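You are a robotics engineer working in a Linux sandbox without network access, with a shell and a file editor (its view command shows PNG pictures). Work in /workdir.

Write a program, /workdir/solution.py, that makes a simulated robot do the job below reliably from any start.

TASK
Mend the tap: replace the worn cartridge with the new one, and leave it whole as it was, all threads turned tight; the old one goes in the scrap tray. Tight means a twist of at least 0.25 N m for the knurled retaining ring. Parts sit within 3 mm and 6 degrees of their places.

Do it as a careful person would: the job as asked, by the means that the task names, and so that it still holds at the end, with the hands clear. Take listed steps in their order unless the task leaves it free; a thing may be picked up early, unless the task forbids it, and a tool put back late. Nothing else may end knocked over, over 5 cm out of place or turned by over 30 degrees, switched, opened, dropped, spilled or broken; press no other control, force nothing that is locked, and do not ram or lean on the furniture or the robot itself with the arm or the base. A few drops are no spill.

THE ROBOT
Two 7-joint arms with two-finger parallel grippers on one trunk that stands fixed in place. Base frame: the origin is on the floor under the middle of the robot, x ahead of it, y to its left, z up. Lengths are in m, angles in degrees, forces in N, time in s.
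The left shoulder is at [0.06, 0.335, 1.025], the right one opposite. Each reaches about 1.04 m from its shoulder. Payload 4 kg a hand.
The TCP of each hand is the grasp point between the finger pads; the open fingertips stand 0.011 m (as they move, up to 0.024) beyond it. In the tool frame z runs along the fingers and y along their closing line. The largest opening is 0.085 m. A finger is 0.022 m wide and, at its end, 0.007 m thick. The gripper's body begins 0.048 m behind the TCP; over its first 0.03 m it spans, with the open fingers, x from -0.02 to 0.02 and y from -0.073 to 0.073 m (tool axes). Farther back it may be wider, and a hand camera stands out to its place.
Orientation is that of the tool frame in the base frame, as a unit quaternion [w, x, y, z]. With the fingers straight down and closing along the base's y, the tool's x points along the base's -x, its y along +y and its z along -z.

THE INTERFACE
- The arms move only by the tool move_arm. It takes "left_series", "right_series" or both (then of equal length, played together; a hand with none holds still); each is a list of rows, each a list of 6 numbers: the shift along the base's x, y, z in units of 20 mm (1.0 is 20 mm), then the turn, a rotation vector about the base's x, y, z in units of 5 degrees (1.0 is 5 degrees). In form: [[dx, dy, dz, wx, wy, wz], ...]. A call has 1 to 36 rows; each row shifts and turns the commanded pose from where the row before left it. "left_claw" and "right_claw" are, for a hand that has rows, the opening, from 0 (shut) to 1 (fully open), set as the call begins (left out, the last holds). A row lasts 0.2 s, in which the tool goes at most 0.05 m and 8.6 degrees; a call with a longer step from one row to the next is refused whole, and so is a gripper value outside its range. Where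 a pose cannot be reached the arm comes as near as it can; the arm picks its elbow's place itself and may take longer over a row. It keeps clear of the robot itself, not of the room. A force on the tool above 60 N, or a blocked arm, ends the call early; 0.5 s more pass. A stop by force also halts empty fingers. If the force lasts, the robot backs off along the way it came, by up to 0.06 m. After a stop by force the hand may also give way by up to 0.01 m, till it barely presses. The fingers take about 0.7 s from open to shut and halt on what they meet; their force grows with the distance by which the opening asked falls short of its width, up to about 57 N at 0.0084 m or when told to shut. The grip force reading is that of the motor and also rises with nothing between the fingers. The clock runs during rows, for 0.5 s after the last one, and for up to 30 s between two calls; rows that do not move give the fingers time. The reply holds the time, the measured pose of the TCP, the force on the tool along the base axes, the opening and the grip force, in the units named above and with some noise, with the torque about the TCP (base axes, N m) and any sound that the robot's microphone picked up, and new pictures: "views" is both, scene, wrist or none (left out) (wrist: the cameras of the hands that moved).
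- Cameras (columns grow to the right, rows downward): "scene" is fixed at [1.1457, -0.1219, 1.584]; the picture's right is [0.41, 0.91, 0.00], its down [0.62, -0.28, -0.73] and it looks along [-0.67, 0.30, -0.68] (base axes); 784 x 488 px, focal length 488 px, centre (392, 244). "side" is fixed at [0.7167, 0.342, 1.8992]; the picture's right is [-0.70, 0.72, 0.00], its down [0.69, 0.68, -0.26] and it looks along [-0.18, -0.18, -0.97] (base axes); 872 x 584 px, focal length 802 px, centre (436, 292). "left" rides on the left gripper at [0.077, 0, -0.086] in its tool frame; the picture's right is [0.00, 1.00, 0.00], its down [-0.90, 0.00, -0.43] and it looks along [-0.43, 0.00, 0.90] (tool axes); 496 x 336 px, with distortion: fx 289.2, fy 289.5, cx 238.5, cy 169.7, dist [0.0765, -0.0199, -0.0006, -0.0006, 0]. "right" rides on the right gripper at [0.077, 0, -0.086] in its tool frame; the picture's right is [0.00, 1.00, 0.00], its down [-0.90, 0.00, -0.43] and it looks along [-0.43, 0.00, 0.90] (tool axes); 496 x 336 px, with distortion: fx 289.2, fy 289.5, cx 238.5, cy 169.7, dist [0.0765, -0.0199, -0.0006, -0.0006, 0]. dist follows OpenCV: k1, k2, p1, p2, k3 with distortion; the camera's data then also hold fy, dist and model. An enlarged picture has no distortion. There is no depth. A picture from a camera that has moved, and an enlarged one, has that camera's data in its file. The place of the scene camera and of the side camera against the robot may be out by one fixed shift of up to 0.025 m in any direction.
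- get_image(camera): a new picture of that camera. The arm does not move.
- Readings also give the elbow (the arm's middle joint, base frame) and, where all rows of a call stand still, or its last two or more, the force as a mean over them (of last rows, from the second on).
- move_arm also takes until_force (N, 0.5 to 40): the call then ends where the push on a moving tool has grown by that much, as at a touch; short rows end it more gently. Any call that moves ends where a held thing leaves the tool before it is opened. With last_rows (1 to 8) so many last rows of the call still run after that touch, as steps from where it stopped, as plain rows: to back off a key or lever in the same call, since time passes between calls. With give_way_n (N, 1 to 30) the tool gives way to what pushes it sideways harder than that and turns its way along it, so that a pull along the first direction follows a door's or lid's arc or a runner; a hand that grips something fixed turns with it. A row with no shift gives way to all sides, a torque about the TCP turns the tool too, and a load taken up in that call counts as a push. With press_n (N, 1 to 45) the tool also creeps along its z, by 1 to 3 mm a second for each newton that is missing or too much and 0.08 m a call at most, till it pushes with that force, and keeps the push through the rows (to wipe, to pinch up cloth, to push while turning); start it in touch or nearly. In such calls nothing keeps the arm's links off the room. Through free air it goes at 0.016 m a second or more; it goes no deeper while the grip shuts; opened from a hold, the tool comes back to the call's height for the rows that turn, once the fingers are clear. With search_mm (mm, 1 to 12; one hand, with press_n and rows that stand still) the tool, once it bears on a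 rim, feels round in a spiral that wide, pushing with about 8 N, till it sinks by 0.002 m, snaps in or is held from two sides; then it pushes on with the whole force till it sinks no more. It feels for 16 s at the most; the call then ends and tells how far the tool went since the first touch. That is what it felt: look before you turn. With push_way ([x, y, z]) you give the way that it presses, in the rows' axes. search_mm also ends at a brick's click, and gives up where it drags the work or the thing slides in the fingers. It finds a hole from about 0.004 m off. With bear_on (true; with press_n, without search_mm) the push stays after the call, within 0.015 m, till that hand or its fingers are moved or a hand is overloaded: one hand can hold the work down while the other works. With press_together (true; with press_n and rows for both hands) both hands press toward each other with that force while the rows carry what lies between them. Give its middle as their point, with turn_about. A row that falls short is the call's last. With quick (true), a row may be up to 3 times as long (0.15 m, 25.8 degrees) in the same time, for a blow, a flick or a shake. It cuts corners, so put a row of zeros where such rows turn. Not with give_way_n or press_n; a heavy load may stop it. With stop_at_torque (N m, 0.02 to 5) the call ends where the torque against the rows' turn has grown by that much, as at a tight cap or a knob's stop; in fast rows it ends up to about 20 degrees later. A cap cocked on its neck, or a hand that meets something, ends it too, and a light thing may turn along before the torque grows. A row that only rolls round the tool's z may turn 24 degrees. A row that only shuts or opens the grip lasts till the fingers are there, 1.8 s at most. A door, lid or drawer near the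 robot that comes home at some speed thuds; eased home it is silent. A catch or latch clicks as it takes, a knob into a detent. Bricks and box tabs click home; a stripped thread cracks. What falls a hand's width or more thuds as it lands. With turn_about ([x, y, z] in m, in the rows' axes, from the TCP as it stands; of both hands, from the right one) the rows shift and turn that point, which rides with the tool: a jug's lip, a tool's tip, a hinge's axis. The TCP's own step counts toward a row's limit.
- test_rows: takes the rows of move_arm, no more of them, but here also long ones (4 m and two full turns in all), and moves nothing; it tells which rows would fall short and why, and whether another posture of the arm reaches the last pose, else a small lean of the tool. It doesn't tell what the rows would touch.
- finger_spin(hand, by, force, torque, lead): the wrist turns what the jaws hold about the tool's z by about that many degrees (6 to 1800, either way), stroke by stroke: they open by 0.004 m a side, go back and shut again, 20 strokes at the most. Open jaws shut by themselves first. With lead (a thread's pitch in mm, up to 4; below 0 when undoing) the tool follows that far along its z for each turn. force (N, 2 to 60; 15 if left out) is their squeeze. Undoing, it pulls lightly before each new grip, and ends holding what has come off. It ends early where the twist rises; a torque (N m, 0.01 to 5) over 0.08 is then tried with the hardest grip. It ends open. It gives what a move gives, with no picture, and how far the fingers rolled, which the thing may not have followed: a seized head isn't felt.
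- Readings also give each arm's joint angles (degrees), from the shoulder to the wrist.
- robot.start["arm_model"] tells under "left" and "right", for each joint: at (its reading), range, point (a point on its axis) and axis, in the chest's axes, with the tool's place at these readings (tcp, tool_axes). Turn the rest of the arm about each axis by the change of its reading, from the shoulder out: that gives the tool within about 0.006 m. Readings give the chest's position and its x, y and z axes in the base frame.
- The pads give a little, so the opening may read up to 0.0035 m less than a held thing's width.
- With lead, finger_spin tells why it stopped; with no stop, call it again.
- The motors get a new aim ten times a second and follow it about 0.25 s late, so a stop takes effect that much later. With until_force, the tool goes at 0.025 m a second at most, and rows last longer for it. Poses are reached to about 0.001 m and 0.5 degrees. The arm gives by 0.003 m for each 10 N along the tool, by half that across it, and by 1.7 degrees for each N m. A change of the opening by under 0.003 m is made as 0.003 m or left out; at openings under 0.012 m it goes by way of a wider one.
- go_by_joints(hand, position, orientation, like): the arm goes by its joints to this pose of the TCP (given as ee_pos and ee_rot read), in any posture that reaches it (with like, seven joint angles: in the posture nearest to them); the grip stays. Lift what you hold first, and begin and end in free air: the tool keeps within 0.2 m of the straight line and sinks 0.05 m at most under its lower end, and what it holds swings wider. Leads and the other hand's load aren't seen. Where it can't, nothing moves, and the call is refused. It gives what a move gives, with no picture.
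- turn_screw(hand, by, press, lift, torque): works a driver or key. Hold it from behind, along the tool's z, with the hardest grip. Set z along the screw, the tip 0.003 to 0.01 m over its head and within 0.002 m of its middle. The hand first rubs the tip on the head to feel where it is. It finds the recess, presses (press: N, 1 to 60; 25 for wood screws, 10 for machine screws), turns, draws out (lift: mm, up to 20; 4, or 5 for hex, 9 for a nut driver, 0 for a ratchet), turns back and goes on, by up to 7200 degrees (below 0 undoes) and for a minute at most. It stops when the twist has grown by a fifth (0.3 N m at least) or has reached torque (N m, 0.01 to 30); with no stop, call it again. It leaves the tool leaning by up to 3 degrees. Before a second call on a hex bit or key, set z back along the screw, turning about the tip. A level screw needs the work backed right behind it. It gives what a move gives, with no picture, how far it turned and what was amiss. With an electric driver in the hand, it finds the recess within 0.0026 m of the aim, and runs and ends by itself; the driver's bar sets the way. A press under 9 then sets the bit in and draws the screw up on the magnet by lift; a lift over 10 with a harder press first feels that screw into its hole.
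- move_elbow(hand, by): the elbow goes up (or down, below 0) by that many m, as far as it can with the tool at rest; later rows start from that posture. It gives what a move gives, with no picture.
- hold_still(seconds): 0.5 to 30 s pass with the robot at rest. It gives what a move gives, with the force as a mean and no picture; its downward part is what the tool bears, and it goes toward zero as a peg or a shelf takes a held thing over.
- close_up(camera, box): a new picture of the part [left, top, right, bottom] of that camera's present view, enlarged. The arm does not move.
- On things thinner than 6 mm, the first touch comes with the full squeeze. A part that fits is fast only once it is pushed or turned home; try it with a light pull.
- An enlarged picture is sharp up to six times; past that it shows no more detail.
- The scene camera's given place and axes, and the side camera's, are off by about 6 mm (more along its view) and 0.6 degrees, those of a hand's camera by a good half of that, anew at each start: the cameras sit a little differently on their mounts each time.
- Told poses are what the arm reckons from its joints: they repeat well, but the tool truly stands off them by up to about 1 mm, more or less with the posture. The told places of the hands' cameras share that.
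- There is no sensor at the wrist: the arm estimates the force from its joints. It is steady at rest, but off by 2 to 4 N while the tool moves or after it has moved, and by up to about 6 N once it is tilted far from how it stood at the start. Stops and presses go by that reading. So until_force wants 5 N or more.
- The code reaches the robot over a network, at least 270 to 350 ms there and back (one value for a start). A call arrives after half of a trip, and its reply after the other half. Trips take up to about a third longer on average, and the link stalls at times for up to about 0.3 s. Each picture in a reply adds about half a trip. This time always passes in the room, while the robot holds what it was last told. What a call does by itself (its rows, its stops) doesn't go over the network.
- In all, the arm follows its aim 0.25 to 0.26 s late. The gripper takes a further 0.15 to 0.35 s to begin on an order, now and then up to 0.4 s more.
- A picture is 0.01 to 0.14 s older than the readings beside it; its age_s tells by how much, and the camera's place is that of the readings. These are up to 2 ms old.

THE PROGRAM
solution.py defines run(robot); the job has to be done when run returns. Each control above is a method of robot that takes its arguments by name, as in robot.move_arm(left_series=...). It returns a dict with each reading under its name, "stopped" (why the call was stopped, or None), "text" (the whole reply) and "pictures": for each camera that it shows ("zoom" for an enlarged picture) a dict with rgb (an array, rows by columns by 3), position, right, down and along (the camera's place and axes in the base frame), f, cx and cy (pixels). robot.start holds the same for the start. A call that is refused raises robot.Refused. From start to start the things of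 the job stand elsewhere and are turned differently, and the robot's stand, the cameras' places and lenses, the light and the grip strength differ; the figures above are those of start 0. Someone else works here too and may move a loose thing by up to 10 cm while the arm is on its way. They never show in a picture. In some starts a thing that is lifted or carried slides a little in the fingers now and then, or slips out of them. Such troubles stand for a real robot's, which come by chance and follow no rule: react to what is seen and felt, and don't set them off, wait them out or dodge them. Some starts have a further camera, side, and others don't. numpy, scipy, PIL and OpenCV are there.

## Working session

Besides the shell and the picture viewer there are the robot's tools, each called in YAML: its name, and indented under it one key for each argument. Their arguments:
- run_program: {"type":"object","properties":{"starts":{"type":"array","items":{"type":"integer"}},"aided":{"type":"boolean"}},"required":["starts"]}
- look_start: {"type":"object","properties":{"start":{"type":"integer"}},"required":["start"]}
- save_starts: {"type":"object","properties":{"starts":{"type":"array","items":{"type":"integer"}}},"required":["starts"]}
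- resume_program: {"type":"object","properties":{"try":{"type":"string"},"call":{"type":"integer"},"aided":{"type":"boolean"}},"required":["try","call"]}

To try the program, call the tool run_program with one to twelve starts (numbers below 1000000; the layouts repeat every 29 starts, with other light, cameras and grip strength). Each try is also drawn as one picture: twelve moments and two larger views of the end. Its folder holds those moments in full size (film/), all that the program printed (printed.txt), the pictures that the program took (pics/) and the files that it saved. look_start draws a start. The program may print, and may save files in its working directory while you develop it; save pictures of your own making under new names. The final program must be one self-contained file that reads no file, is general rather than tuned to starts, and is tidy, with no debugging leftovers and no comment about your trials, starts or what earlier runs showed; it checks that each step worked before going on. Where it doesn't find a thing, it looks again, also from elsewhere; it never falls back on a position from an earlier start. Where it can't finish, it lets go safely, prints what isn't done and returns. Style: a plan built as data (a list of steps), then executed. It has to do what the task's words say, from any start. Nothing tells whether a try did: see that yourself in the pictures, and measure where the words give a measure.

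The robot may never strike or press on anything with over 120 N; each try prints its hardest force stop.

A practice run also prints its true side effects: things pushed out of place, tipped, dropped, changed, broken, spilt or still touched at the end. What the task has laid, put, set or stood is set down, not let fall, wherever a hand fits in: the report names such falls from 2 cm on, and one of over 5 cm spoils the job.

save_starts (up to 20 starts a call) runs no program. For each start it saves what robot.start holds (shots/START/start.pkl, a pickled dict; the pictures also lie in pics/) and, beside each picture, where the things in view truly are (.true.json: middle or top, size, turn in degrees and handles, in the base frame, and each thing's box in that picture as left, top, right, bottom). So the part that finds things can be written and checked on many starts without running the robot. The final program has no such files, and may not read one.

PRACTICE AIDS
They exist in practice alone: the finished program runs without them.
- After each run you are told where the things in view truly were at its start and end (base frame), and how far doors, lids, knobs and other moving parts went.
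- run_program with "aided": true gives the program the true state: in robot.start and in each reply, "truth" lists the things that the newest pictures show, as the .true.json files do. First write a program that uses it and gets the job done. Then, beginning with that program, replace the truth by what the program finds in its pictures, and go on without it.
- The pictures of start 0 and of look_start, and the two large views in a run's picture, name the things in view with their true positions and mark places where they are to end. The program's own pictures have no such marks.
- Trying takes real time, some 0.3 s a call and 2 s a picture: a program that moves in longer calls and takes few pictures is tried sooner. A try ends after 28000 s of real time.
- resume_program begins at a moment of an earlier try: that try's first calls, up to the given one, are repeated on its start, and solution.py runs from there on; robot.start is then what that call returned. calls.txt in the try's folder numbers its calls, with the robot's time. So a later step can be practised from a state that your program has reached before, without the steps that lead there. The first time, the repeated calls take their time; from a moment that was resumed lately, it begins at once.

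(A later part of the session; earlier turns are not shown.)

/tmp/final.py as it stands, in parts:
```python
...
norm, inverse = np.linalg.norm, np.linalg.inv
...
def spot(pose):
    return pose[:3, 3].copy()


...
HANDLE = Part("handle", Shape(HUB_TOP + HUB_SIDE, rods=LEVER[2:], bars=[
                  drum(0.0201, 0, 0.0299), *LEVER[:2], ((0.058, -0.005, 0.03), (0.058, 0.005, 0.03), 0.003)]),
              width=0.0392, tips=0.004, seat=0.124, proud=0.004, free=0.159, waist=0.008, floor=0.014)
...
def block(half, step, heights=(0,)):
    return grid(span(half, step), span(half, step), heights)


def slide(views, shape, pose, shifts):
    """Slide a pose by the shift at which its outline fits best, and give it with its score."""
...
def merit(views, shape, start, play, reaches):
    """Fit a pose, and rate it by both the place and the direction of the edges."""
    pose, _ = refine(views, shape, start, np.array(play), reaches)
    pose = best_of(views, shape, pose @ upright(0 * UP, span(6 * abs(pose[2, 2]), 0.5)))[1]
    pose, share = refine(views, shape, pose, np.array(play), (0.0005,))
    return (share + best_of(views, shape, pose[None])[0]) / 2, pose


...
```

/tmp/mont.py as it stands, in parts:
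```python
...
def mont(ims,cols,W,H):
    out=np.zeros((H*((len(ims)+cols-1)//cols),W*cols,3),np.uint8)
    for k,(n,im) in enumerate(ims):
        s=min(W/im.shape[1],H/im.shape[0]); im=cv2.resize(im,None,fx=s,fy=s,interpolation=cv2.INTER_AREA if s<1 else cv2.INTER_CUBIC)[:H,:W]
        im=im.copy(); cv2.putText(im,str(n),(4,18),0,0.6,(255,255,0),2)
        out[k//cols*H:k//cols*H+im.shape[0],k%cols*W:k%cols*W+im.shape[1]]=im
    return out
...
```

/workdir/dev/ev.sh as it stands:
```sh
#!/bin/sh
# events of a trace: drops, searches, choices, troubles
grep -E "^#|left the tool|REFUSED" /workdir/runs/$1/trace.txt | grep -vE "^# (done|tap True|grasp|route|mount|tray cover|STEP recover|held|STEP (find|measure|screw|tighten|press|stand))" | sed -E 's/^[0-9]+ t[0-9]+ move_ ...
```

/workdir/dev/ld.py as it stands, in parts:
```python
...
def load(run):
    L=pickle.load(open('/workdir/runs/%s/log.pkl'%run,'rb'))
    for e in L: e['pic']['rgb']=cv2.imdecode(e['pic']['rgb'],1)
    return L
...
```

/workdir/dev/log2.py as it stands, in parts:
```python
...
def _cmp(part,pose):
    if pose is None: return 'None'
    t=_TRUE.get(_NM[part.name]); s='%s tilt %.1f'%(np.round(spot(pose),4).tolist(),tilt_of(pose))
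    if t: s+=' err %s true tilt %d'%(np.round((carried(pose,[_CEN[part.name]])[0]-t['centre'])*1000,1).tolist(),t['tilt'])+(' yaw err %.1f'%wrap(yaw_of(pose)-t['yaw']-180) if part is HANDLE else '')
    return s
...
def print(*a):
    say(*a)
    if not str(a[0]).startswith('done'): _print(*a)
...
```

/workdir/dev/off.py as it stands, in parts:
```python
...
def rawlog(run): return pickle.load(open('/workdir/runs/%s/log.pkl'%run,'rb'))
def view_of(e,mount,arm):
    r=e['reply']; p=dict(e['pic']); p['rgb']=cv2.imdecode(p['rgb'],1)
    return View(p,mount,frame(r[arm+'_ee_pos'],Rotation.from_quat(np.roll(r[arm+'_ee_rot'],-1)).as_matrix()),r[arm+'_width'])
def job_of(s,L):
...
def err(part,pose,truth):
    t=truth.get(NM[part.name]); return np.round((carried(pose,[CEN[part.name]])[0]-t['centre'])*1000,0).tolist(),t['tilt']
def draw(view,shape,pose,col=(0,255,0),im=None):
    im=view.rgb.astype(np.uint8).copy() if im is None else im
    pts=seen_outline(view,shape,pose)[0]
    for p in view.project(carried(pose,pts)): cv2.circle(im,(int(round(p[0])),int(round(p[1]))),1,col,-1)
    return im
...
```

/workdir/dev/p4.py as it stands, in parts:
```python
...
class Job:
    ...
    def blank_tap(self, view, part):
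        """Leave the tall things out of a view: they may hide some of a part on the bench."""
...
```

run_program:
  starts: [58,59,60,61,62,63]
  aided: true

```text
start 58: the program ran to its end; ended at 742 s after 325 calls; force stops 0; side effects: none; picture: runs/033_start58/film.png
truly, at the start (base frame, m): new cartridge middle [0.637, 0.143, 0.885], turned -108.0 degrees; knurled retaining ring middle [0.583, 0.329, 0.962], turned -45.0 degrees; mixer handle middle [0.569, 0.344, 0.991], turned -45.0 degrees; mixer tap scrap top [0.829, 0.176, 0.854], turned -53.0 degrees; mixer tap middle [0.537, 0.354, 0.912], turned -45.0 degrees; water hammer damper middle [0.237, 0.598, 0.896], turned -45.0 degrees
truly, at the end (base frame, m): new cartridge middle [0.583, 0.329, 0.963], turned -92.0 degrees; knurled retaining ring middle [0.583, 0.329, 0.962], turned -41.0 degrees; mixer handle middle [0.569, 0.344, 0.991], turned -48.0 degrees; worn cartridge middle [0.832, 0.178, 0.89], turned -56.0 degrees; mixer tap scrap top [0.829, 0.176, 0.854], turned -53.0 degrees; water hammer damper middle [0.237, 0.598, 0.896], turned -45.0 degrees; damper holder middle [0.237, 0.598, 0.858], turned -45.0 degrees; stop end middle [0.286, 0.682, 0.866], turned -45.0 degrees; green handwheel middle [0.182, 0.646, 0.861], turned -45.0 degrees; appliance valve middle [0.238, 0.721, 0.881], turned -20.0 degrees; spotlight with spliced lead middle [0.588, 0.545, 0.88], turned -41.0 degrees
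truly, parts that move: handles drawer slides from 0 (shut) to 359 (open) mm: 0 at the start, 0 to 0 on the way, 0 at the end; appliance tester switch turns from 0 (shut) to 24 (open) degrees: -0 at the start, -0 to -0 on the way, -0 at the end; vice jaw slides from 0 (shut) to 60 (open) mm: 30 at the start, 30 to 30 on the way, 30 at the end; vice handle turns from 0 (shut) to 3600 (open) degrees: 1800 at the start, 1800 to 1800 on the way, 1800 at the end; appliance test button slides from 0 (shut) to 4 (open) mm: -0 at the start, -0 to -0 on the way, -0 at the end; wedges drawer slides from 0 (shut) to 133 (open) mm: 0 at the start, 0 to 0 on the way, 0 at the end; fuses drawer slides from 0 (shut) to 133 (open) mm: 0 at the start, 0 to 0 on the way, 0 at the end; heat gun switch turns from 0 (shut) to 24 (open) degrees: -0 at the start, -0 to -0 on the way, -0 at the end
the ring holds a twist of 0.53 N m
set the handle on: the handle is no longer where it was seen

start 59: the program ran to its end; ended at 625 s after 289 calls; force stops 0; side effects: none; picture: runs/033_start59/film.png
truly, at the start (base frame, m): new cartridge middle [0.634, 0.036, 0.885], turned 162.0 degrees; knurled retaining ring middle [0.545, 0.22, 0.962], turned -90.0 degrees; mixer handle middle [0.545, 0.241, 0.991], turned -90.0 degrees; mixer tap scrap top [0.49, -0.005, 0.854], turned 117.0 degrees; scrap tray middle [0.49, -0.005, 0.864], turned 117.0 degrees; vice jaw middle [0.77, -0.121, 0.931], slid to 0.03 (shut 0.0, open 0.06); vice handle middle [0.77, -0.204, 0.925], turned to 1800.0 degrees (shut 0.0, open 3600.0); mixer tap middle [0.53, 0.271, 0.912], turned -90.0 degrees
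truly, at the end (base frame, m): new cartridge middle [0.545, 0.219, 0.963], turned 162.0 degrees; knurled retaining ring middle [0.545, 0.22, 0.962], turned -92.0 degrees; mixer handle middle [0.545, 0.241, 0.991], turned -90.0 degrees; worn cartridge middle [0.49, -0.003, 0.89], turned -117.0 degrees; mixer tap scrap top [0.49, -0.005, 0.854], turned 117.0 degrees; water hammer damper middle [0.49, 0.655, 0.896], turned -90.0 degrees
truly, parts that move: vice jaw slides from 0 (shut) to 60 (open) mm: 30 at the start, 30 to 30 on the way, 30 at the end; vice handle turns from 0 (shut) to 3600 (open) degrees: 1800 at the start, 1800 to 1800 on the way, 1800 at the end; handles drawer slides from 0 (shut) to 359 (open) mm: 0 at the start, 0 to 0 on the way, 0 at the end; appliance tester switch turns from 0 (shut) to 24 (open) degrees: -0 at the start, -0 to -0 on the way, -0 at the end; appliance test button slides from 0 (shut) to 4 (open) mm: -0 at the start, -0 to -0 on the way, -0 at the end; heat gun switch turns from 0 (shut) to 24 (open) degrees: -0 at the start, -0 to -0 on the way, -0 at the end; abrasives drawer slides from 0 (shut) to 359 (open) mm: 0 at the start, 0 to 0 on the way, 0 at the end
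the ring holds a twist of 0.50 N m

start 60: the program ran to its end; ended at 717 s after 318 calls; force stops 0; side effects: none; picture: runs/033_start60/film.png
truly, at the start (base frame, m): new cartridge middle [0.347, -0.186, 0.885], turned -13.0 degrees; knurled retaining ring middle [0.541, -0.088, 0.962], turned -135.0 degrees; mixer handle middle [0.556, -0.073, 0.991], turned -135.0 degrees; mixer tap scrap top [0.39, -0.299, 0.854], turned -134.0 degrees; mixer tap middle [0.567, -0.041, 0.912], turned -135.0 degrees; scrap tray middle [0.39, -0.299, 0.864], turned -134.0 degrees; flat pencil middle [0.603, -0.219, 0.853], turned -127.0 degrees; vice jaw middle [0.459, -0.489, 0.931], slid to 0.03 (shut 0.0, open 0.06)
truly, at the end (base frame, m): new cartridge middle [0.541, -0.088, 0.963], turned -15.0 degrees; knurled retaining ring middle [0.541, -0.088, 0.962], turned -153.0 degrees; mixer handle middle [0.556, -0.073, 0.991], turned -135.0 degrees; worn cartridge middle [0.391, -0.296, 0.89], turned -157.0 degrees; mixer tap scrap top [0.39, -0.299, 0.854], turned -134.0 degrees; vice handle middle [0.4, -0.547, 0.925], turned to 1800.0 degrees (shut 0.0, open 3600.0); vice jaw middle [0.459, -0.489, 0.931], slid to 0.03 (shut 0.0, open 0.06); scrap tray middle [0.39, -0.299, 0.864], turned -134.0 degrees
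truly, parts that move: vice jaw slides from 0 (shut) to 60 (open) mm: 30 at the start, 30 to 30 on the way, 30 at the end; vice handle turns from 0 (shut) to 3600 (open) degrees: 1800 at the start, 1800 to 1800 on the way, 1800 at the end; handles drawer slides from 0 (shut) to 359 (open) mm: 0 at the start, 0 to 0 on the way, 0 at the end; appliance tester switch turns from 0 (shut) to 24 (open) degrees: -0 at the start, -0 to -0 on the way, -0 at the end; appliance test button slides from 0 (shut) to 4 (open) mm: -0 at the start, -0 to -0 on the way, -0 at the end; spares drawer slides from 0 (shut) to 133 (open) mm: 0 at the start, 0 to 0 on the way, 0 at the end; heat gun switch turns from 0 (shut) to 24 (open) degrees: -0 at the start, -0 to -0 on the way, -0 at the end; abrasives drawer slides from 0 (shut) to 359 (open) mm: 0 at the start, 0 to 0 on the way, 0 at the end
the ring holds a twist of 0.64 N m
set the handle on: the handle is no longer where it was seen

start 61: the program ran to its end; ended at 704 s after 322 calls; force stops 0; side effects: none; picture: runs/033_start61/film.png
truly, at the start (base frame, m): new cartridge middle [0.452, 0.021, 0.885], turned 20.0 degrees; knurled retaining ring middle [0.612, 0.053, 0.962], turned -135.0 degrees; mixer handle middle [0.626, 0.068, 0.991], turned -135.0 degrees; mixer tap scrap top [0.464, -0.136, 0.854], turned -155.0 degrees; scrap tray middle [0.464, -0.136, 0.864], turned -155.0 degrees; vice jaw middle [0.53, -0.347, 0.931], slid to 0.03 (shut 0.0, open 0.06); vice handle middle [0.471, -0.406, 0.925], turned to 1800.0 degrees (shut 0.0, open 3600.0); mixer tap middle [0.637, 0.1, 0.912], turned -135.0 degrees
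truly, at the end (base frame, m): new cartridge middle [0.612, 0.053, 0.963], turned 17.0 degrees; knurled retaining ring middle [0.612, 0.053, 0.962], turned -129.0 degrees; mixer handle middle [0.627, 0.068, 0.991], turned -135.0 degrees; worn cartridge middle [0.465, -0.134, 0.89], turned -156.0 degrees; mixer tap scrap top [0.464, -0.136, 0.854], turned -155.0 degrees; vice handle middle [0.471, -0.406, 0.925], turned to 1800.0 degrees (shut 0.0, open 3600.0); vice jaw middle [0.53, -0.347, 0.931], slid to 0.03 (shut 0.0, open 0.06)
truly, parts that move: vice jaw slides from 0 (shut) to 60 (open) mm: 30 at the start, 30 to 30 on the way, 30 at the end; vice handle turns from 0 (shut) to 3600 (open) degrees: 1800 at the start, 1800 to 1800 on the way, 1800 at the end; appliance tester switch turns from 0 (shut) to 24 (open) degrees: -0 at the start, -0 to -0 on the way, -0 at the end; appliance test button slides from 0 (shut) to 4 (open) mm: -0 at the start, -0 to -0 on the way, -0 at the end
the ring holds a twist of 0.70 N m

start 62: the program ran to its end; ended at 712 s after 325 calls; force stops 0; side effects: none; picture: runs/033_start62/film.png
truly, at the start (base frame, m): new cartridge middle [0.352, -0.096, 0.885], turned -146.0 degrees; knurled retaining ring middle [0.612, 0.053, 0.962], turned -135.0 degrees; mixer handle middle [0.626, 0.068, 0.991], turned -135.0 degrees; mixer tap scrap top [0.471, -0.112, 0.854], turned -140.0 degrees; scrap tray middle [0.471, -0.112, 0.864], turned -140.0 degrees; vice jaw middle [0.529, -0.347, 0.931], slid to 0.03 (shut 0.0, open 0.06); mixer tap middle [0.637, 0.1, 0.912], turned -135.0 degrees; vice handle middle [0.471, -0.406, 0.925], turned to 1800.0 degrees (shut 0.0, open 3600.0)
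truly, at the end (base frame, m): new cartridge middle [0.612, 0.053, 0.963], turned -157.0 degrees; knurled retaining ring middle [0.612, 0.053, 0.962], turned 50.0 degrees; mixer handle middle [0.627, 0.068, 0.991], turned -134.0 degrees; worn cartridge middle [0.473, -0.11, 0.89], turned -155.0 degrees; mixer tap scrap top [0.471, -0.112, 0.854], turned -140.0 degrees; vice handle middle [0.471, -0.406, 0.925], turned to 1800.0 degrees (shut 0.0, open 3600.0); vice jaw middle [0.529, -0.347, 0.931], slid to 0.03 (shut 0.0, open 0.06)
truly, parts that move: vice jaw slides from 0 (shut) to 60 (open) mm: 30 at the start, 30 to 30 on the way, 30 at the end; vice handle turns from 0 (shut) to 3600 (open) degrees: 1800 at the start, 1800 to 1800 on the way, 1800 at the end; handles drawer slides from 0 (shut) to 359 (open) mm: 0 at the start, 0 to 0 on the way, 0 at the end; appliance tester switch turns from 0 (shut) to 24 (open) degrees: -0 at the start, -0 to -0 on the way, -0 at the end; appliance test button slides from 0 (shut) to 4 (open) mm: -0 at the start, -0 to -0 on the way, -0 at the end; abrasives drawer slides from 0 (shut) to 359 (open) mm: 0 at the start, 0 to 0 on the way, 0 at the end
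the ring holds a twist of 0.54 N m

start 63: the program ran to its end; ended at 789 s after 348 calls; force stops 0; side effects: none; picture: runs/033_start63/film.png
truly, at the start (base frame, m): new cartridge middle [0.505, -0.028, 0.885], turned -85.0 degrees; knurled retaining ring middle [0.545, 0.12, 0.962], turned -90.0 degrees; mixer handle middle [0.545, 0.141, 0.991], turned -90.0 degrees; mixer tap scrap top [0.584, -0.14, 0.854], turned -89.0 degrees; mixer tap middle [0.53, 0.171, 0.912], turned -90.0 degrees; scrap tray middle [0.584, -0.14, 0.864], turned -89.0 degrees; flat pencil middle [0.681, 0.071, 0.853], turned -82.0 degrees; spotlight with spliced lead middle [0.701, 0.269, 0.88], turned -86.0 degrees
truly, at the end (base frame, m): new cartridge middle [0.545, 0.12, 0.963], turned 8.0 degrees; knurled retaining ring middle [0.545, 0.12, 0.962], turned 80.0 degrees; mixer handle middle [0.545, 0.141, 0.991], turned -90.0 degrees; worn cartridge middle [0.587, -0.138, 0.89], turned -108.0 degrees; mixer tap scrap top [0.584, -0.14, 0.854], turned -89.0 degrees; water hammer damper middle [0.49, 0.555, 0.896], turned -90.0 degrees; damper holder middle [0.49, 0.555, 0.858], turned -90.0 degrees
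truly, parts that move: handles drawer slides from 0 (shut) to 359 (open) mm: 0 at the start, 0 to 0 on the way, 0 at the end; appliance tester switch turns from 0 (shut) to 24 (open) degrees: -0 at the start, -0 to -0 on the way, -0 at the end; vice jaw slides from 0 (shut) to 60 (open) mm: 30 at the start, 30 to 30 on the way, 30 at the end; appliance test button slides from 0 (shut) to 4 (open) mm: -0 at the start, -0 to -0 on the way, -0 at the end; vice handle turns from 0 (shut) to 3600 (open) degrees: 1800 at the start, 1800 to 1800 on the way, 1800 at the end; heat gun switch turns from 0 (shut) to 24 (open) degrees: -0 at the start, -0 to -0 on the way, -0 at the end; abrasives drawer slides from 0 (shut) to 359 (open) mm: 0 at the start, 0 to 0 on the way, 0 at the end; hinges drawer slides from 0 (shut) to 359 (open) mm: 0 at the start, 0 to 0 on the way, 0 at the end
unscrew the ring: it slipped out of the fingers
the ring holds a twist of 0.52 N m
```

```bash
cd /workdir; for s in 58 59 60 61 62 63; do echo == $s; grep -E "^# (find|pin|held|make_out|.*: )" runs/033_start$s/trace.txt | grep -v "^# done" | sed -E 's/\[[0-9.]+, -?[0-9.]+, [0-9.]+\] tilt/tilt/; s/^# //; s/ cartridge//g; s/true tilt/tt/' | grep -E "handle|make_out|:" | cut -c1-130; done
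```

```text
== 58
find handle [0.83] tilt 0.0 err [-0.8, -0.6, -1.2] tt 0 yaw err 0.1 over seat -0.7
pin  handle [0.85] tilt 0.0 err [-0.9, -0.8, -1.1] tt 0 yaw err 0.2 over seat -0.6
find handle [0.75] tilt 0.0 err [-0.5, 0.7, -0.8] tt 0 yaw err -0.9 
find handle [0.74] tilt 0.0 err [-0.9, 1.2, -1.0] tt 0 yaw err 0.5 
pin  handle [0.12] None 
set the handle on: the handle is no longer where it was seen
find handle [0.08] None 
make_out handle at [0.349, -0.038] 0.60 37s tilt 2.6 err [-1.5, 0.1, -2.2] tt 0 yaw err -0.2 [(0.6, 2), (0.34, 157), (0.3, 17)]
pin  handle [0.59] tilt 2.6 err [-0.8, -0.3, -2.1] tt 0 yaw err -0.4 
held handle q 0.66 tilt 2.9 err [-1.0, 0.1, -0.1] tt 3 yaw err 2.9 vs expected [-2.4, 0.0, -0.8]
find handle [0.82] tilt 0.0 err [-1.1, 0.1, -1.0] tt 0 yaw err 0.8 over seat 0.5
find handle [0.83] tilt 0.0 err [-1.2, 0.1, -1.0] tt 0 yaw err 0.9 over seat 0.5
find handle [0.81] tilt 0.0 err [-0.4, 1.1, -1.3] tt 0 yaw err -1.5 over seat -0.9
== 59
find handle [0.77] tilt 0.0 err [-0.3, -0.2, -1.7] tt 0 yaw err -1.2 over seat -0.6
pin  handle [0.82] tilt 0.0 err [-0.4, -0.0, -1.2] tt 0 yaw err -0.7 over seat -0.1
find handle [0.77] tilt 0.0 err [-0.2, -0.3, -1.3] tt 0 yaw err -1.0 
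find handle [0.74] tilt 0.0 err [0.1, -0.6, -1.4] tt 0 yaw err -1.6 
pin  handle [0.74] tilt 0.0 err [-0.1, -0.5, -1.5] tt 0 yaw err -1.3 
held handle q 0.74 tilt 0.4 err [-1.1, 0.1, -1.2] tt 0 yaw err 0.6 vs expected [0.4, -0.7, -0.7]
find handle [0.75] tilt 0.0 err [-1.1, -0.3, -1.2] tt 0 yaw err 0.5 over seat 0.9
find handle [0.76] tilt 0.0 err [-1.1, -0.3, -1.3] tt 0 yaw err 0.6 over seat 0.8
find handle [0.7] tilt 0.0 err [-1.0, -0.2, -1.4] tt 0 yaw err 0.6 over seat -0.3
== 60
find handle [0.78] tilt 0.0 err [-0.2, -0.3, 0.6] tt 0 yaw err -1.4 over seat -0.7
pin  handle [0.81] tilt 0.0 err [0.1, 0.1, 0.9] tt 0 yaw err -0.8 over seat -0.4
find handle [0.75] tilt 0.0 err [0.1, 0.7, 1.2] tt 0 yaw err -1.6 
find handle [0.74] tilt 0.0 err [0.2, 0.7, 1.1] tt 0 yaw err -1.6 
pin  handle [0.15] None 
set the handle on: the handle is no longer where it was seen
find handle [0.06] None 
make_out handle at [0.052, -0.341] 0.66 40s tilt 0.5 err [0.3, 0.2, 0.5] tt 0 yaw err -1.1 [(0.66, 0), (0.34, 175), (0.34, 19)]
pin  handle [0.73] tilt 0.5 err [-0.0, 0.3, 0.6] tt 0 yaw err -0.7 
held handle q 0.74 tilt 0.2 err [0.2, 0.5, 0.4] tt 0 yaw err 0.3 vs expected [0.4, -0.4, -0.7]
find handle [0.77] tilt 0.0 err [-0.2, 0.5, 0.7] tt 0 yaw err 0.0 over seat 0.4
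find handle [0.77] tilt 0.0 err [-0.3, 0.6, 0.8] tt 0 yaw err -0.0 over seat 0.5
find handle [0.75] tilt 0.0 err [-0.2, 0.4, 0.5] tt 0 yaw err 0.0 over seat -0.8
== 61
find handle [0.78] tilt 0.0 err [-1.1, -0.7, -1.6] tt 0 yaw err 0.6 over seat -0.6
pin  handle [0.73] tilt 0.0 err [-0.5, -0.8, -1.5] tt 0 yaw err -0.6 over seat -0.5
find handle [0.72] tilt 0.0 err [-0.7, -0.1, -1.2] tt 0 yaw err -0.1 
find handle [0.27] None 
make_out handle at [-0.14, -0.094] 0.66 39s tilt 0.3 err [-0.8, -0.2, -1.3] tt 0 yaw err 0.3 [(0.66, 0), (0.38, 20), (0.33, 158)]
pin  handle [0.78] tilt 0.3 err [-0.7, -0.1, -1.3] tt 0 yaw err -0.2 
held handle q 0.73 tilt 0.4 err [-1.1, -0.4, -1.5] tt 1 yaw err 0.8 vs expected [0.1, -0.0, 0.9]
find handle [0.68] tilt 0.0 err [-1.1, -0.9, -1.2] tt 0 yaw err -0.4 over seat 0.7
find handle [0.69] tilt 0.0 err [-1.2, -0.9, -1.2] tt 0 yaw err -0.4 over seat 0.8
find handle [0.68] tilt 0.0 err [-0.9, -1.4, -1.3] tt 0 yaw err -1.9 over seat -0.4
== 62
find handle [0.73] tilt 0.0 err [0.1, -2.0, -1.3] tt 0 yaw err -0.6 over seat -0.5
pin  handle [0.67] tilt 0.0 err [0.2, -2.2, -1.3] tt 0 yaw err -0.6 over seat -0.5
find handle [0.28] None 
make_out handle at [0.254, 0.028] 0.63 39s tilt 0.8 err [0.6, -1.6, -2.4] tt 0 yaw err -0.8 [(0.63, 0), (0.44, 179)]
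find handle [0.73] tilt 0.8 err [0.5, -1.7, -2.3] tt 0 yaw err -0.5 
pin  handle [0.67] tilt 0.8 err [0.2, -1.5, -2.1] tt 0 yaw err -1.1 
held handle q 0.61 tilt 0.6 err [-0.5, -2.5, -2.5] tt 1 yaw err -1.4 vs expected [-1.4, 1.0, -0.5]
find handle [0.65] tilt 0.0 err [-0.4, -2.0, -1.3] tt 0 yaw err -1.3 over seat 0.5
find handle [0.65] tilt 0.0 err [-0.4, -2.0, -1.3] tt 0 yaw err -1.3 over seat 0.5
find handle [0.64] tilt 0.0 err [-0.4, -2.4, -1.4] tt 0 yaw err -1.2 over seat -0.6
== 63
find handle [0.76] tilt 0.0 err [0.6, -0.5, -1.3] tt 0 yaw err 0.7 over seat -0.5
pin  handle [0.8] tilt 0.0 err [0.4, -0.5, -1.1] tt 0 yaw err 0.8 over seat -0.3
find handle [0.68] tilt 0.0 err [1.8, 0.3, -1.0] tt 0 yaw err 1.0 
unscrew the ring: it slipped out of the fingers
make_out_on_tap ring at  0.34 21s tilt 5.0 err [-95.4, -62.5, 88.0] tt 90 [(0.34, 5), (0.33, 44), (0.3, 28)]
make_out ring at [0.062, -0.093] 0.69 30s tilt 89.6 err [1.8, 0.1, -1.7] tt 90 [(0.69, 89), (0.55, 90), (0.35, 73)]
find handle [0.74] tilt 0.0 err [1.6, 0.5, -1.1] tt 0 yaw err 1.1 
pin  handle [0.7] tilt 0.0 err [1.3, 0.9, -1.1] tt 0 yaw err 1.3 
held handle q 0.73 tilt 0.2 err [0.5, -0.0, -0.8] tt 0 yaw err 1.1 vs expected [0.4, -0.0, -0.2]
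find handle [0.78] tilt 0.0 err [-0.1, -0.3, -0.8] tt 0 yaw err 0.5 over seat 1.0
find handle [0.76] tilt 0.0 err [-0.0, -0.3, -0.7] tt 0 yaw err 0.5 over seat 1.1
find handle [0.75] tilt 0.0 err [0.2, -0.3, -0.9] tt 0 yaw err 0.5 over seat -0.1
```

```bash
cd /workdir; for s in 58 60 61 62; do echo == $s; sh dev/ev.sh 033_start$s 150 | grep -E "handle|STEP" | head -24; done; python - <<'E'
import pickle,numpy as np
for s in (58,60,61,62):
    L=pickle.load(open(f'/workdir/runs/033_start{s}/log.pkl','rb')); last=None
    for i,e in enumerate(L):
        t=e['truth'].get('mixer handle')
        if t:
            c=np.round(t['centre'],3)
            if last is None or np.linalg.norm(c-last)>0.004: print(s,i,e['n'],e['tag'],c,t['yaw'])
            last=c
E
```

```text
== 58
STEP put_aside handle after call 34
find handle [0.83] tilt 0.0 err [-0.8, -0.6, -1.2] true tilt 0 yaw err 0.1 over seat -0.7
pin  handle [0.85] tilt 0.0 err [-0.9, -0.8, -1.1] true tilt 0 yaw err 0.2 over seat -0.6
place handle tilt 0 inland 0.182 reach 0.42 room 0.084 crowd 0.000
find handle [0.75] tilt 0.0 err [-0.5, 0.7, -0.8] true tilt 0 yaw err -0.9 
STEP put_aside ring after call 59
STEP scrap worn after call 121
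STEP set_on new after call 147
STEP set_on ring after call 172
STEP set_on handle after call 231
find handle [0.74] tilt 0.0 err [-0.9, 1.2, -1.0] true tilt 0 yaw err 0.5 
choice handle [0.272, -0.04, 0.021] twist -30 lean 0 crowd 0.000
pin  handle [0.12] None 
set the handle on: the handle is no longer where it was seen
STEP set_on handle after call 241
find handle [0.08] None 
make_out handle at [0.349, -0.038] 0.60 37s tilt 2.6 err [-1.5, 0.1, -2.2] true tilt 0 yaw err -0.2 [(0.6, 2), (0.34, 157), (0.3, 17)]
choice handle [0.36, -0.031, 0.02] twist 143 lean 0 crowd 0.000
pin  handle [0.59] tilt 2.6 err [-0.8, -0.3, -2.1] true tilt 0 yaw err -0.4 
find handle [0.82] tilt 0.0 err [-1.1, 0.1, -1.0] true tilt 0 yaw err 0.8 over seat 0.5
find handle [0.83] tilt 0.0 err [-1.2, 0.1, -1.0] true tilt 0 yaw err 0.9 over seat 0.5
find handle [0.81] tilt 0.0 err [-0.4, 1.1, -1.3] true tilt 0 yaw err -1.5 over seat -0.9
== 60
STEP put_aside handle after call 32
find handle [0.78] tilt 0.0 err [-0.2, -0.3, 0.6] true tilt 0 yaw err -1.4 over seat -0.7
pin  handle [0.81] tilt 0.0 err [0.1, 0.1, 0.9] true tilt 0 yaw err -0.8 over seat -0.4
place handle tilt 0 inland 0.234 reach 0.67 room 0.080 crowd 0.001
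find handle [0.75] tilt 0.0 err [0.1, 0.7, 1.2] true tilt 0 yaw err -1.6 
STEP put_aside ring after call 56
STEP scrap worn after call 117
STEP set_on new after call 143
STEP set_on ring after call 168
STEP set_on handle after call 226
find handle [0.74] tilt 0.0 err [0.2, 0.7, 1.1] true tilt 0 yaw err -1.6 
choice handle [0.017, -0.248, 0.021] twist 0 lean 0 crowd 0.001
pin  handle [0.15] None 
set the handle on: the handle is no longer where it was seen
STEP set_on handle after call 236
find handle [0.06] None 
make_out handle at [0.052, -0.341] 0.66 40s tilt 0.5 err [0.3, 0.2, 0.5] true tilt 0 yaw err -1.1 [(0.66, 0), (0.34, 175), (0.34, 19)]
choice handle [0.047, -0.327, 0.021] twist 51 lean 18 crowd 0.008
pin  handle [0.73] tilt 0.5 err [-0.0, 0.3, 0.6] true tilt 0 yaw err -0.7 
find handle [0.77] tilt 0.0 err [-0.2, 0.5, 0.7] true tilt 0 yaw err 0.0 over seat 0.4
find handle [0.77] tilt 0.0 err [-0.3, 0.6, 0.8] true tilt 0 yaw err -0.0 over seat 0.5
find handle [0.75] tilt 0.0 err [-0.2, 0.4, 0.5] true tilt 0 yaw err 0.0 over seat -0.8
== 61
STEP put_aside handle after call 33
find handle [0.78] tilt 0.0 err [-1.1, -0.7, -1.6] true tilt 0 yaw err 0.6 over seat -0.6
pin  handle [0.73] tilt 0.0 err [-0.5, -0.8, -1.5] true tilt 0 yaw err -0.6 over seat -0.5
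place handle [-0.119, -0.09, 0.022] tilt 0 inland 0.235 reach 0.68 room 0.042 crowd 0.004
find handle [0.72] tilt 0.0 err [-0.7, -0.1, -1.2] true tilt 0 yaw err -0.1 
STEP put_aside ring after call 57
STEP scrap worn after call 119
STEP set_on new after call 145
STEP set_on ring after call 170
STEP set_on handle after call 232
find handle [0.27] None 
make_out handle at [-0.14, -0.094] 0.66 39s tilt 0.3 err [-0.8, -0.2, -1.3] true tilt 0 yaw err 0.3 [(0.66, 0), (0.38, 20), (0.33, 158)]
choice handle [-0.119, -0.091, 0.021] twist 65 lean 6 crowd 0.006
pin  handle [0.78] tilt 0.3 err [-0.7, -0.1, -1.3] true tilt 0 yaw err -0.2 
find handle [0.68] tilt 0.0 err [-1.1, -0.9, -1.2] true tilt 0 yaw err -0.4 over seat 0.7
find handle [0.69] tilt 0.0 err [-1.2, -0.9, -1.2] true tilt 0 yaw err -0.4 over seat 0.8
find handle [0.68] tilt 0.0 err [-0.9, -1.4, -1.3] true tilt 0 yaw err -1.9 over seat -0.4
== 62
STEP put_aside handle after call 33
find handle [0.73] tilt 0.0 err [0.1, -2.0, -1.3] true tilt 0 yaw err -0.6 over seat -0.5
pin  handle [0.67] tilt 0.0 err [0.2, -2.2, -1.3] true tilt 0 yaw err -0.6 over seat -0.5
place handle tilt 0 inland 0.109 reach 0.71 room 0.067 crowd 0.004
find handle [0.28] None 
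make_out handle at [0.254, 0.028] 0.63 39s tilt 0.8 err [0.6, -1.6, -2.4] true tilt 0 yaw err -0.8 [(0.63, 0), (0.44, 179)]
STEP put_aside ring after call 93
STEP scrap worn after call 160
STEP set_on new after call 186
STEP set_on ring after call 211
STEP set_on handle after call 272
find handle [0.73] tilt 0.8 err [0.5, -1.7, -2.3] true tilt 0 yaw err -0.5 
choice handle [0.254, 0.034, 0.021] twist -30 lean 6 crowd 0.003
pin  handle [0.67] tilt 0.8 err [0.2, -1.5, -2.1] true tilt 0 yaw err -1.1 
find handle [0.65] tilt 0.0 err [-0.4, -2.0, -1.3] true tilt 0 yaw err -1.3 over seat 0.5
find handle [0.65] tilt 0.0 err [-0.4, -2.0, -1.3] true tilt 0 yaw err -1.3 over seat 0.5
find handle [0.64] tilt 0.0 err [-0.4, -2.4, -1.4] true tilt 0 yaw err -1.2 over seat -0.6
58 0 0  [0.569 0.344 0.991] -45.0
58 26 49 put_aside handle [0.425 0.55  1.012] -168.0
58 27 58 put_aside handle [0.425 0.55  0.867] -168.0
58 67 237 set_on handle [0.357 0.608 0.867] -162.0
58 91 291 set_on handle [0.567 0.344 1.026] -45.0
58 93 299 set_on handle [0.569 0.344 0.992] -48.0
60 0 0  [ 0.556 -0.073  0.991] -135.0
60 25 47 put_aside handle [ 0.734 -0.25   0.928] -160.0
60 26 55 put_aside handle [ 0.734 -0.25   0.867] -160.0
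60 66 232 set_on handle [ 0.811 -0.284  0.867] -158.0
60 90 287 set_on handle [ 0.555 -0.071  1.027] -134.0
60 92 295 set_on handle [ 0.556 -0.073  0.992] -135.0
61 0 0  [0.626 0.068 0.991] -135.0
61 25 48 put_aside handle [ 0.596 -0.093  0.926] -144.0
61 26 56 put_aside handle [ 0.596 -0.093  0.867] -144.0
61 86 283 set_on handle [0.626 0.069 1.025] -132.0
61 88 291 set_on handle [0.627 0.068 0.992] -135.0
62 0 0  [0.626 0.068 0.991] -135.0
62 25 49 put_aside handle [0.773 0.254 1.011] 156.0
62 26 58 put_aside handle [0.773 0.253 0.867] 156.0
62 86 288 set_on handle [0.627 0.067 1.029] -134.0
62 88 297 set_on handle [0.627 0.068 0.992] -134.0
```

```bash
cd /workdir; cat dev/off.py | head -60; cat /tmp/v4.py; grep -nE "pic |^# (find|held) handle" runs/033_start61/trace.txt | grep -B3 "0.27" | cut -c1-120;  grep -nE "pic |^# (find|held) handle" runs/033_start62/trace.txt | grep -B3 "0.28" | cut -c1-120
```

```text
"""offline replay of logged searches"""
import sys,pickle,time,importlib.util,os; sys.path[:0]=['/workdir/dev']
from ld import *
os.system('cd /workdir; cat dev/p1.py dev/p2.py dev/p3.py dev/p4.py > /tmp/final.py')
sys.path.insert(0,'/tmp'); import final as F; from final import *
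PARTS={p.name:p for p in (HANDLE,RING,WORN,NEW)}
NM={'handle':'mixer handle','ring':'knurled retaining ring','worn cartridge':'worn cartridge','new cartridge':'new cartridge'}
CEN={'handle':(0.021,0,0.017),'ring':(0,0,0.0098),'worn cartridge':(0,0,0.035),'new cartridge':(0,0,0.035)}
class Rob:
    Refused=Exception
    def __init__(s,n): s.start=pickle.load(open('/workdir/shots/0/start.pkl','rb'))
def rawlog(run): return pickle.load(open('/workdir/runs/%s/log.pkl'%run,'rb'))
def view_of(e,mount,arm):
    r=e['reply']; p=dict(e['pic']); p['rgb']=cv2.imdecode(p['rgb'],1)
    return View(p,mount,frame(r[arm+'_ee_pos'],Rotation.from_quat(np.roll(r[arm+'_ee_rot'],-1)).as_matrix()),r[arm+'_width'])
def job_of(s,L):
    rob=Rob(0); rob.start=dict(rob.start,**{k:v for k,v in L[0]['reply'].items()})
    j=Job(rob); j.arm=[a for a in j.arms if a.name==s['arm']][0]; j.arm.mount[:]=s['mount']
    j.tap,j.tray=s['tap'],s['tray']; j.poses={PARTS[n]:x for n,x in s['poses'].items()}; j.homes=dict(s['homes'])
    g=j.ground=Ground.__new__(Ground); vars(g).update(s['ground']); j.bench=g.centre[2]
    side=span(g.HALF,g.STEP); g.points=(g.centre+grid(side,side,[0])).reshape(len(side),len(side),3)
    g.votes=g.votes.astype('f8'); g.vote(0); j.fallen={PARTS[n] for n in s['fallen']}; j.old_rods=s['old_rods']
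    def close_looks(*a):
        V=[view_of(L[s['pic']+i],j.arm.mount,s['arm']) for i in range(6)]; j.V=V
        return V[::2],V[1::2]
    j.close_looks=close_looks
    return j
def err(part,pose,truth):
    t=truth.get(NM[part.name]); return np.round((carried(pose,[CEN[part.name]])[0]-t['centre'])*1000,0).tolist(),t['tilt']
def draw(view,shape,pose,col=(0,255,0),im=None):
    im=view.rgb.astype(np.uint8).copy() if im is None else im
    pts=seen_outline(view,shape,pose)[0]
    for p in view.project(carried(pose,pts)): cv2.circle(im,(int(round(p[0])),int(round(p[1]))),1,col,-1)
    return im
def replay(run,k,L=None,S=None):
    L=L or rawlog(run); S=S or pickle.load(open(f'/workdir/runs/{run}/searches.pkl','rb')); s=S[k]; j=job_of(s,L); part=PARTS[s['part']]
    C=[]; t=time.time()
    sc,pose=j.make_out(part,s['place'],s['changes'].astype('f4')) if s['kind']=='make_out' else j.make_out_on_tap(part)
    print(run,k,s['kind'][9:],part.name,'%.2f (was %.2f) tilt %.0f'%(sc,s['result'][0],tilt_of(pose)),*err(part,pose,s['truth']),'%.0fs'%(time.time()-t),C,flush=True)
    return j,part,pose,sc
if __name__=='__main__':
    ims=[];lab=[]
    for a in sys.argv[1:]:
        run,ks=a.split(':'); L=rawlog(run); S=pickle.load(open(f'/workdir/runs/{run}/searches.pkl','rb'))
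        for k in (range(len(S)) if ks=='' else map(int,ks.split(','))):
            j,part,pose,sc=replay(run,k,L,S)
            ims+=[draw(v,j.shape_of(part,pose),pose) for v in j.V[1::2]]; lab+=['%s %d %.2f'%(run,k,sc),'','']
    mont(ims,3 if len(ims)<13 else 6,'/tmp/v/m.png',lab,W=496 if len(ims)<13 else 320,H=336 if len(ims)<13 else 217)
import sys; sys.path[:0]=['/workdir/dev']
from off import *
L=rawlog(sys.argv[1]); ks=[int(a) for a in sys.argv[2:]]
mont([cv2.imdecode(L[k]['pic']['rgb'],1) for k in ks],min(3,len(ks)),'/tmp/v/m.png',[str(k) for k in ks],W=496,H=336)
292:232 close_up left [pic 63]
298:234 get_image left [pic 64]
299:235 close_up left [pic 65]
300:# find handle [0.27] None 
--
331:266 close_up left [pic 81]
333:268 get_image left [pic 82]
334:269 close_up left [pic 83]
340:273 get_image left [pic 84]
341:274 close_up left [pic 85]
352:283 get_image left [pic 86]
354:284 close_up left [pic 87]
355:# held handle q 0.73 [0.6109, 0.0527, 1.0066] tilt 0.4 err [-1.1, -0.4, -1.5] true tilt 1 yaw err 0.8 vs expected [0
63:49 get_image left [pic 25]
72:58 get_image left [pic 26]
73:59 close_up left [pic 27]
74:# find handle [0.28] None 
```

```bash
cd /workdir; cat > /tmp/f1.py <<'E'
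import sys; sys.path[:0]=['/workdir/dev']
from off import *
ims=[];lab=[]
for run,k,call in (('033_start61',64,232),('033_start62',26,93)):
    L=rawlog(run); s=pickle.load(open(f'/workdir/runs/{run}/states.pkl','rb'))[call]; j=job_of(s,L)
    last=j.poses[HANDLE]; v=view_of(L[k],j.arm.mount,s['arm']); c=view_of(L[k+1],j.arm.mount,s['arm'])
    j.blank_tap(v,HANDLE); j.blank_tap(c,HANDLE)
    sc,st=slide([v],HANDLE.shape,last,block(0.022,0.001)); print(sc,(spot(st)-spot(last)).round(4),slide([v],HANDLE.shape,last,block(0,1))[0],err(HANDLE,last,L[k]['truth']))
    im=draw(v,HANDLE.shape,st); im[v.clear<0.5]//=2; ims.append(im); im=draw(c,HANDLE.shape,last,(255,0,0)); im[c.clear<0.5]//=2; ims.append(im)
    print(merit([c],HANDLE.shape,last,[0.001,0.001,0.0001,0,0,2],(0.002,0.001))[0])
mont(ims,2,'/tmp/v/m.png',['']*4,W=620,H=420)
E
python /tmp/f1.py
```

```text
0.43146893 [-0.001 -0.006  0.   ] 0.33428293 ([-1.0, -0.0, -1.0], 0)
0.6812641961524929
0.45116097 [-0.003  0.002  0.   ] 0.37126407 ([1.0, -2.0, -2.0], 0)
0.671705962250192
```

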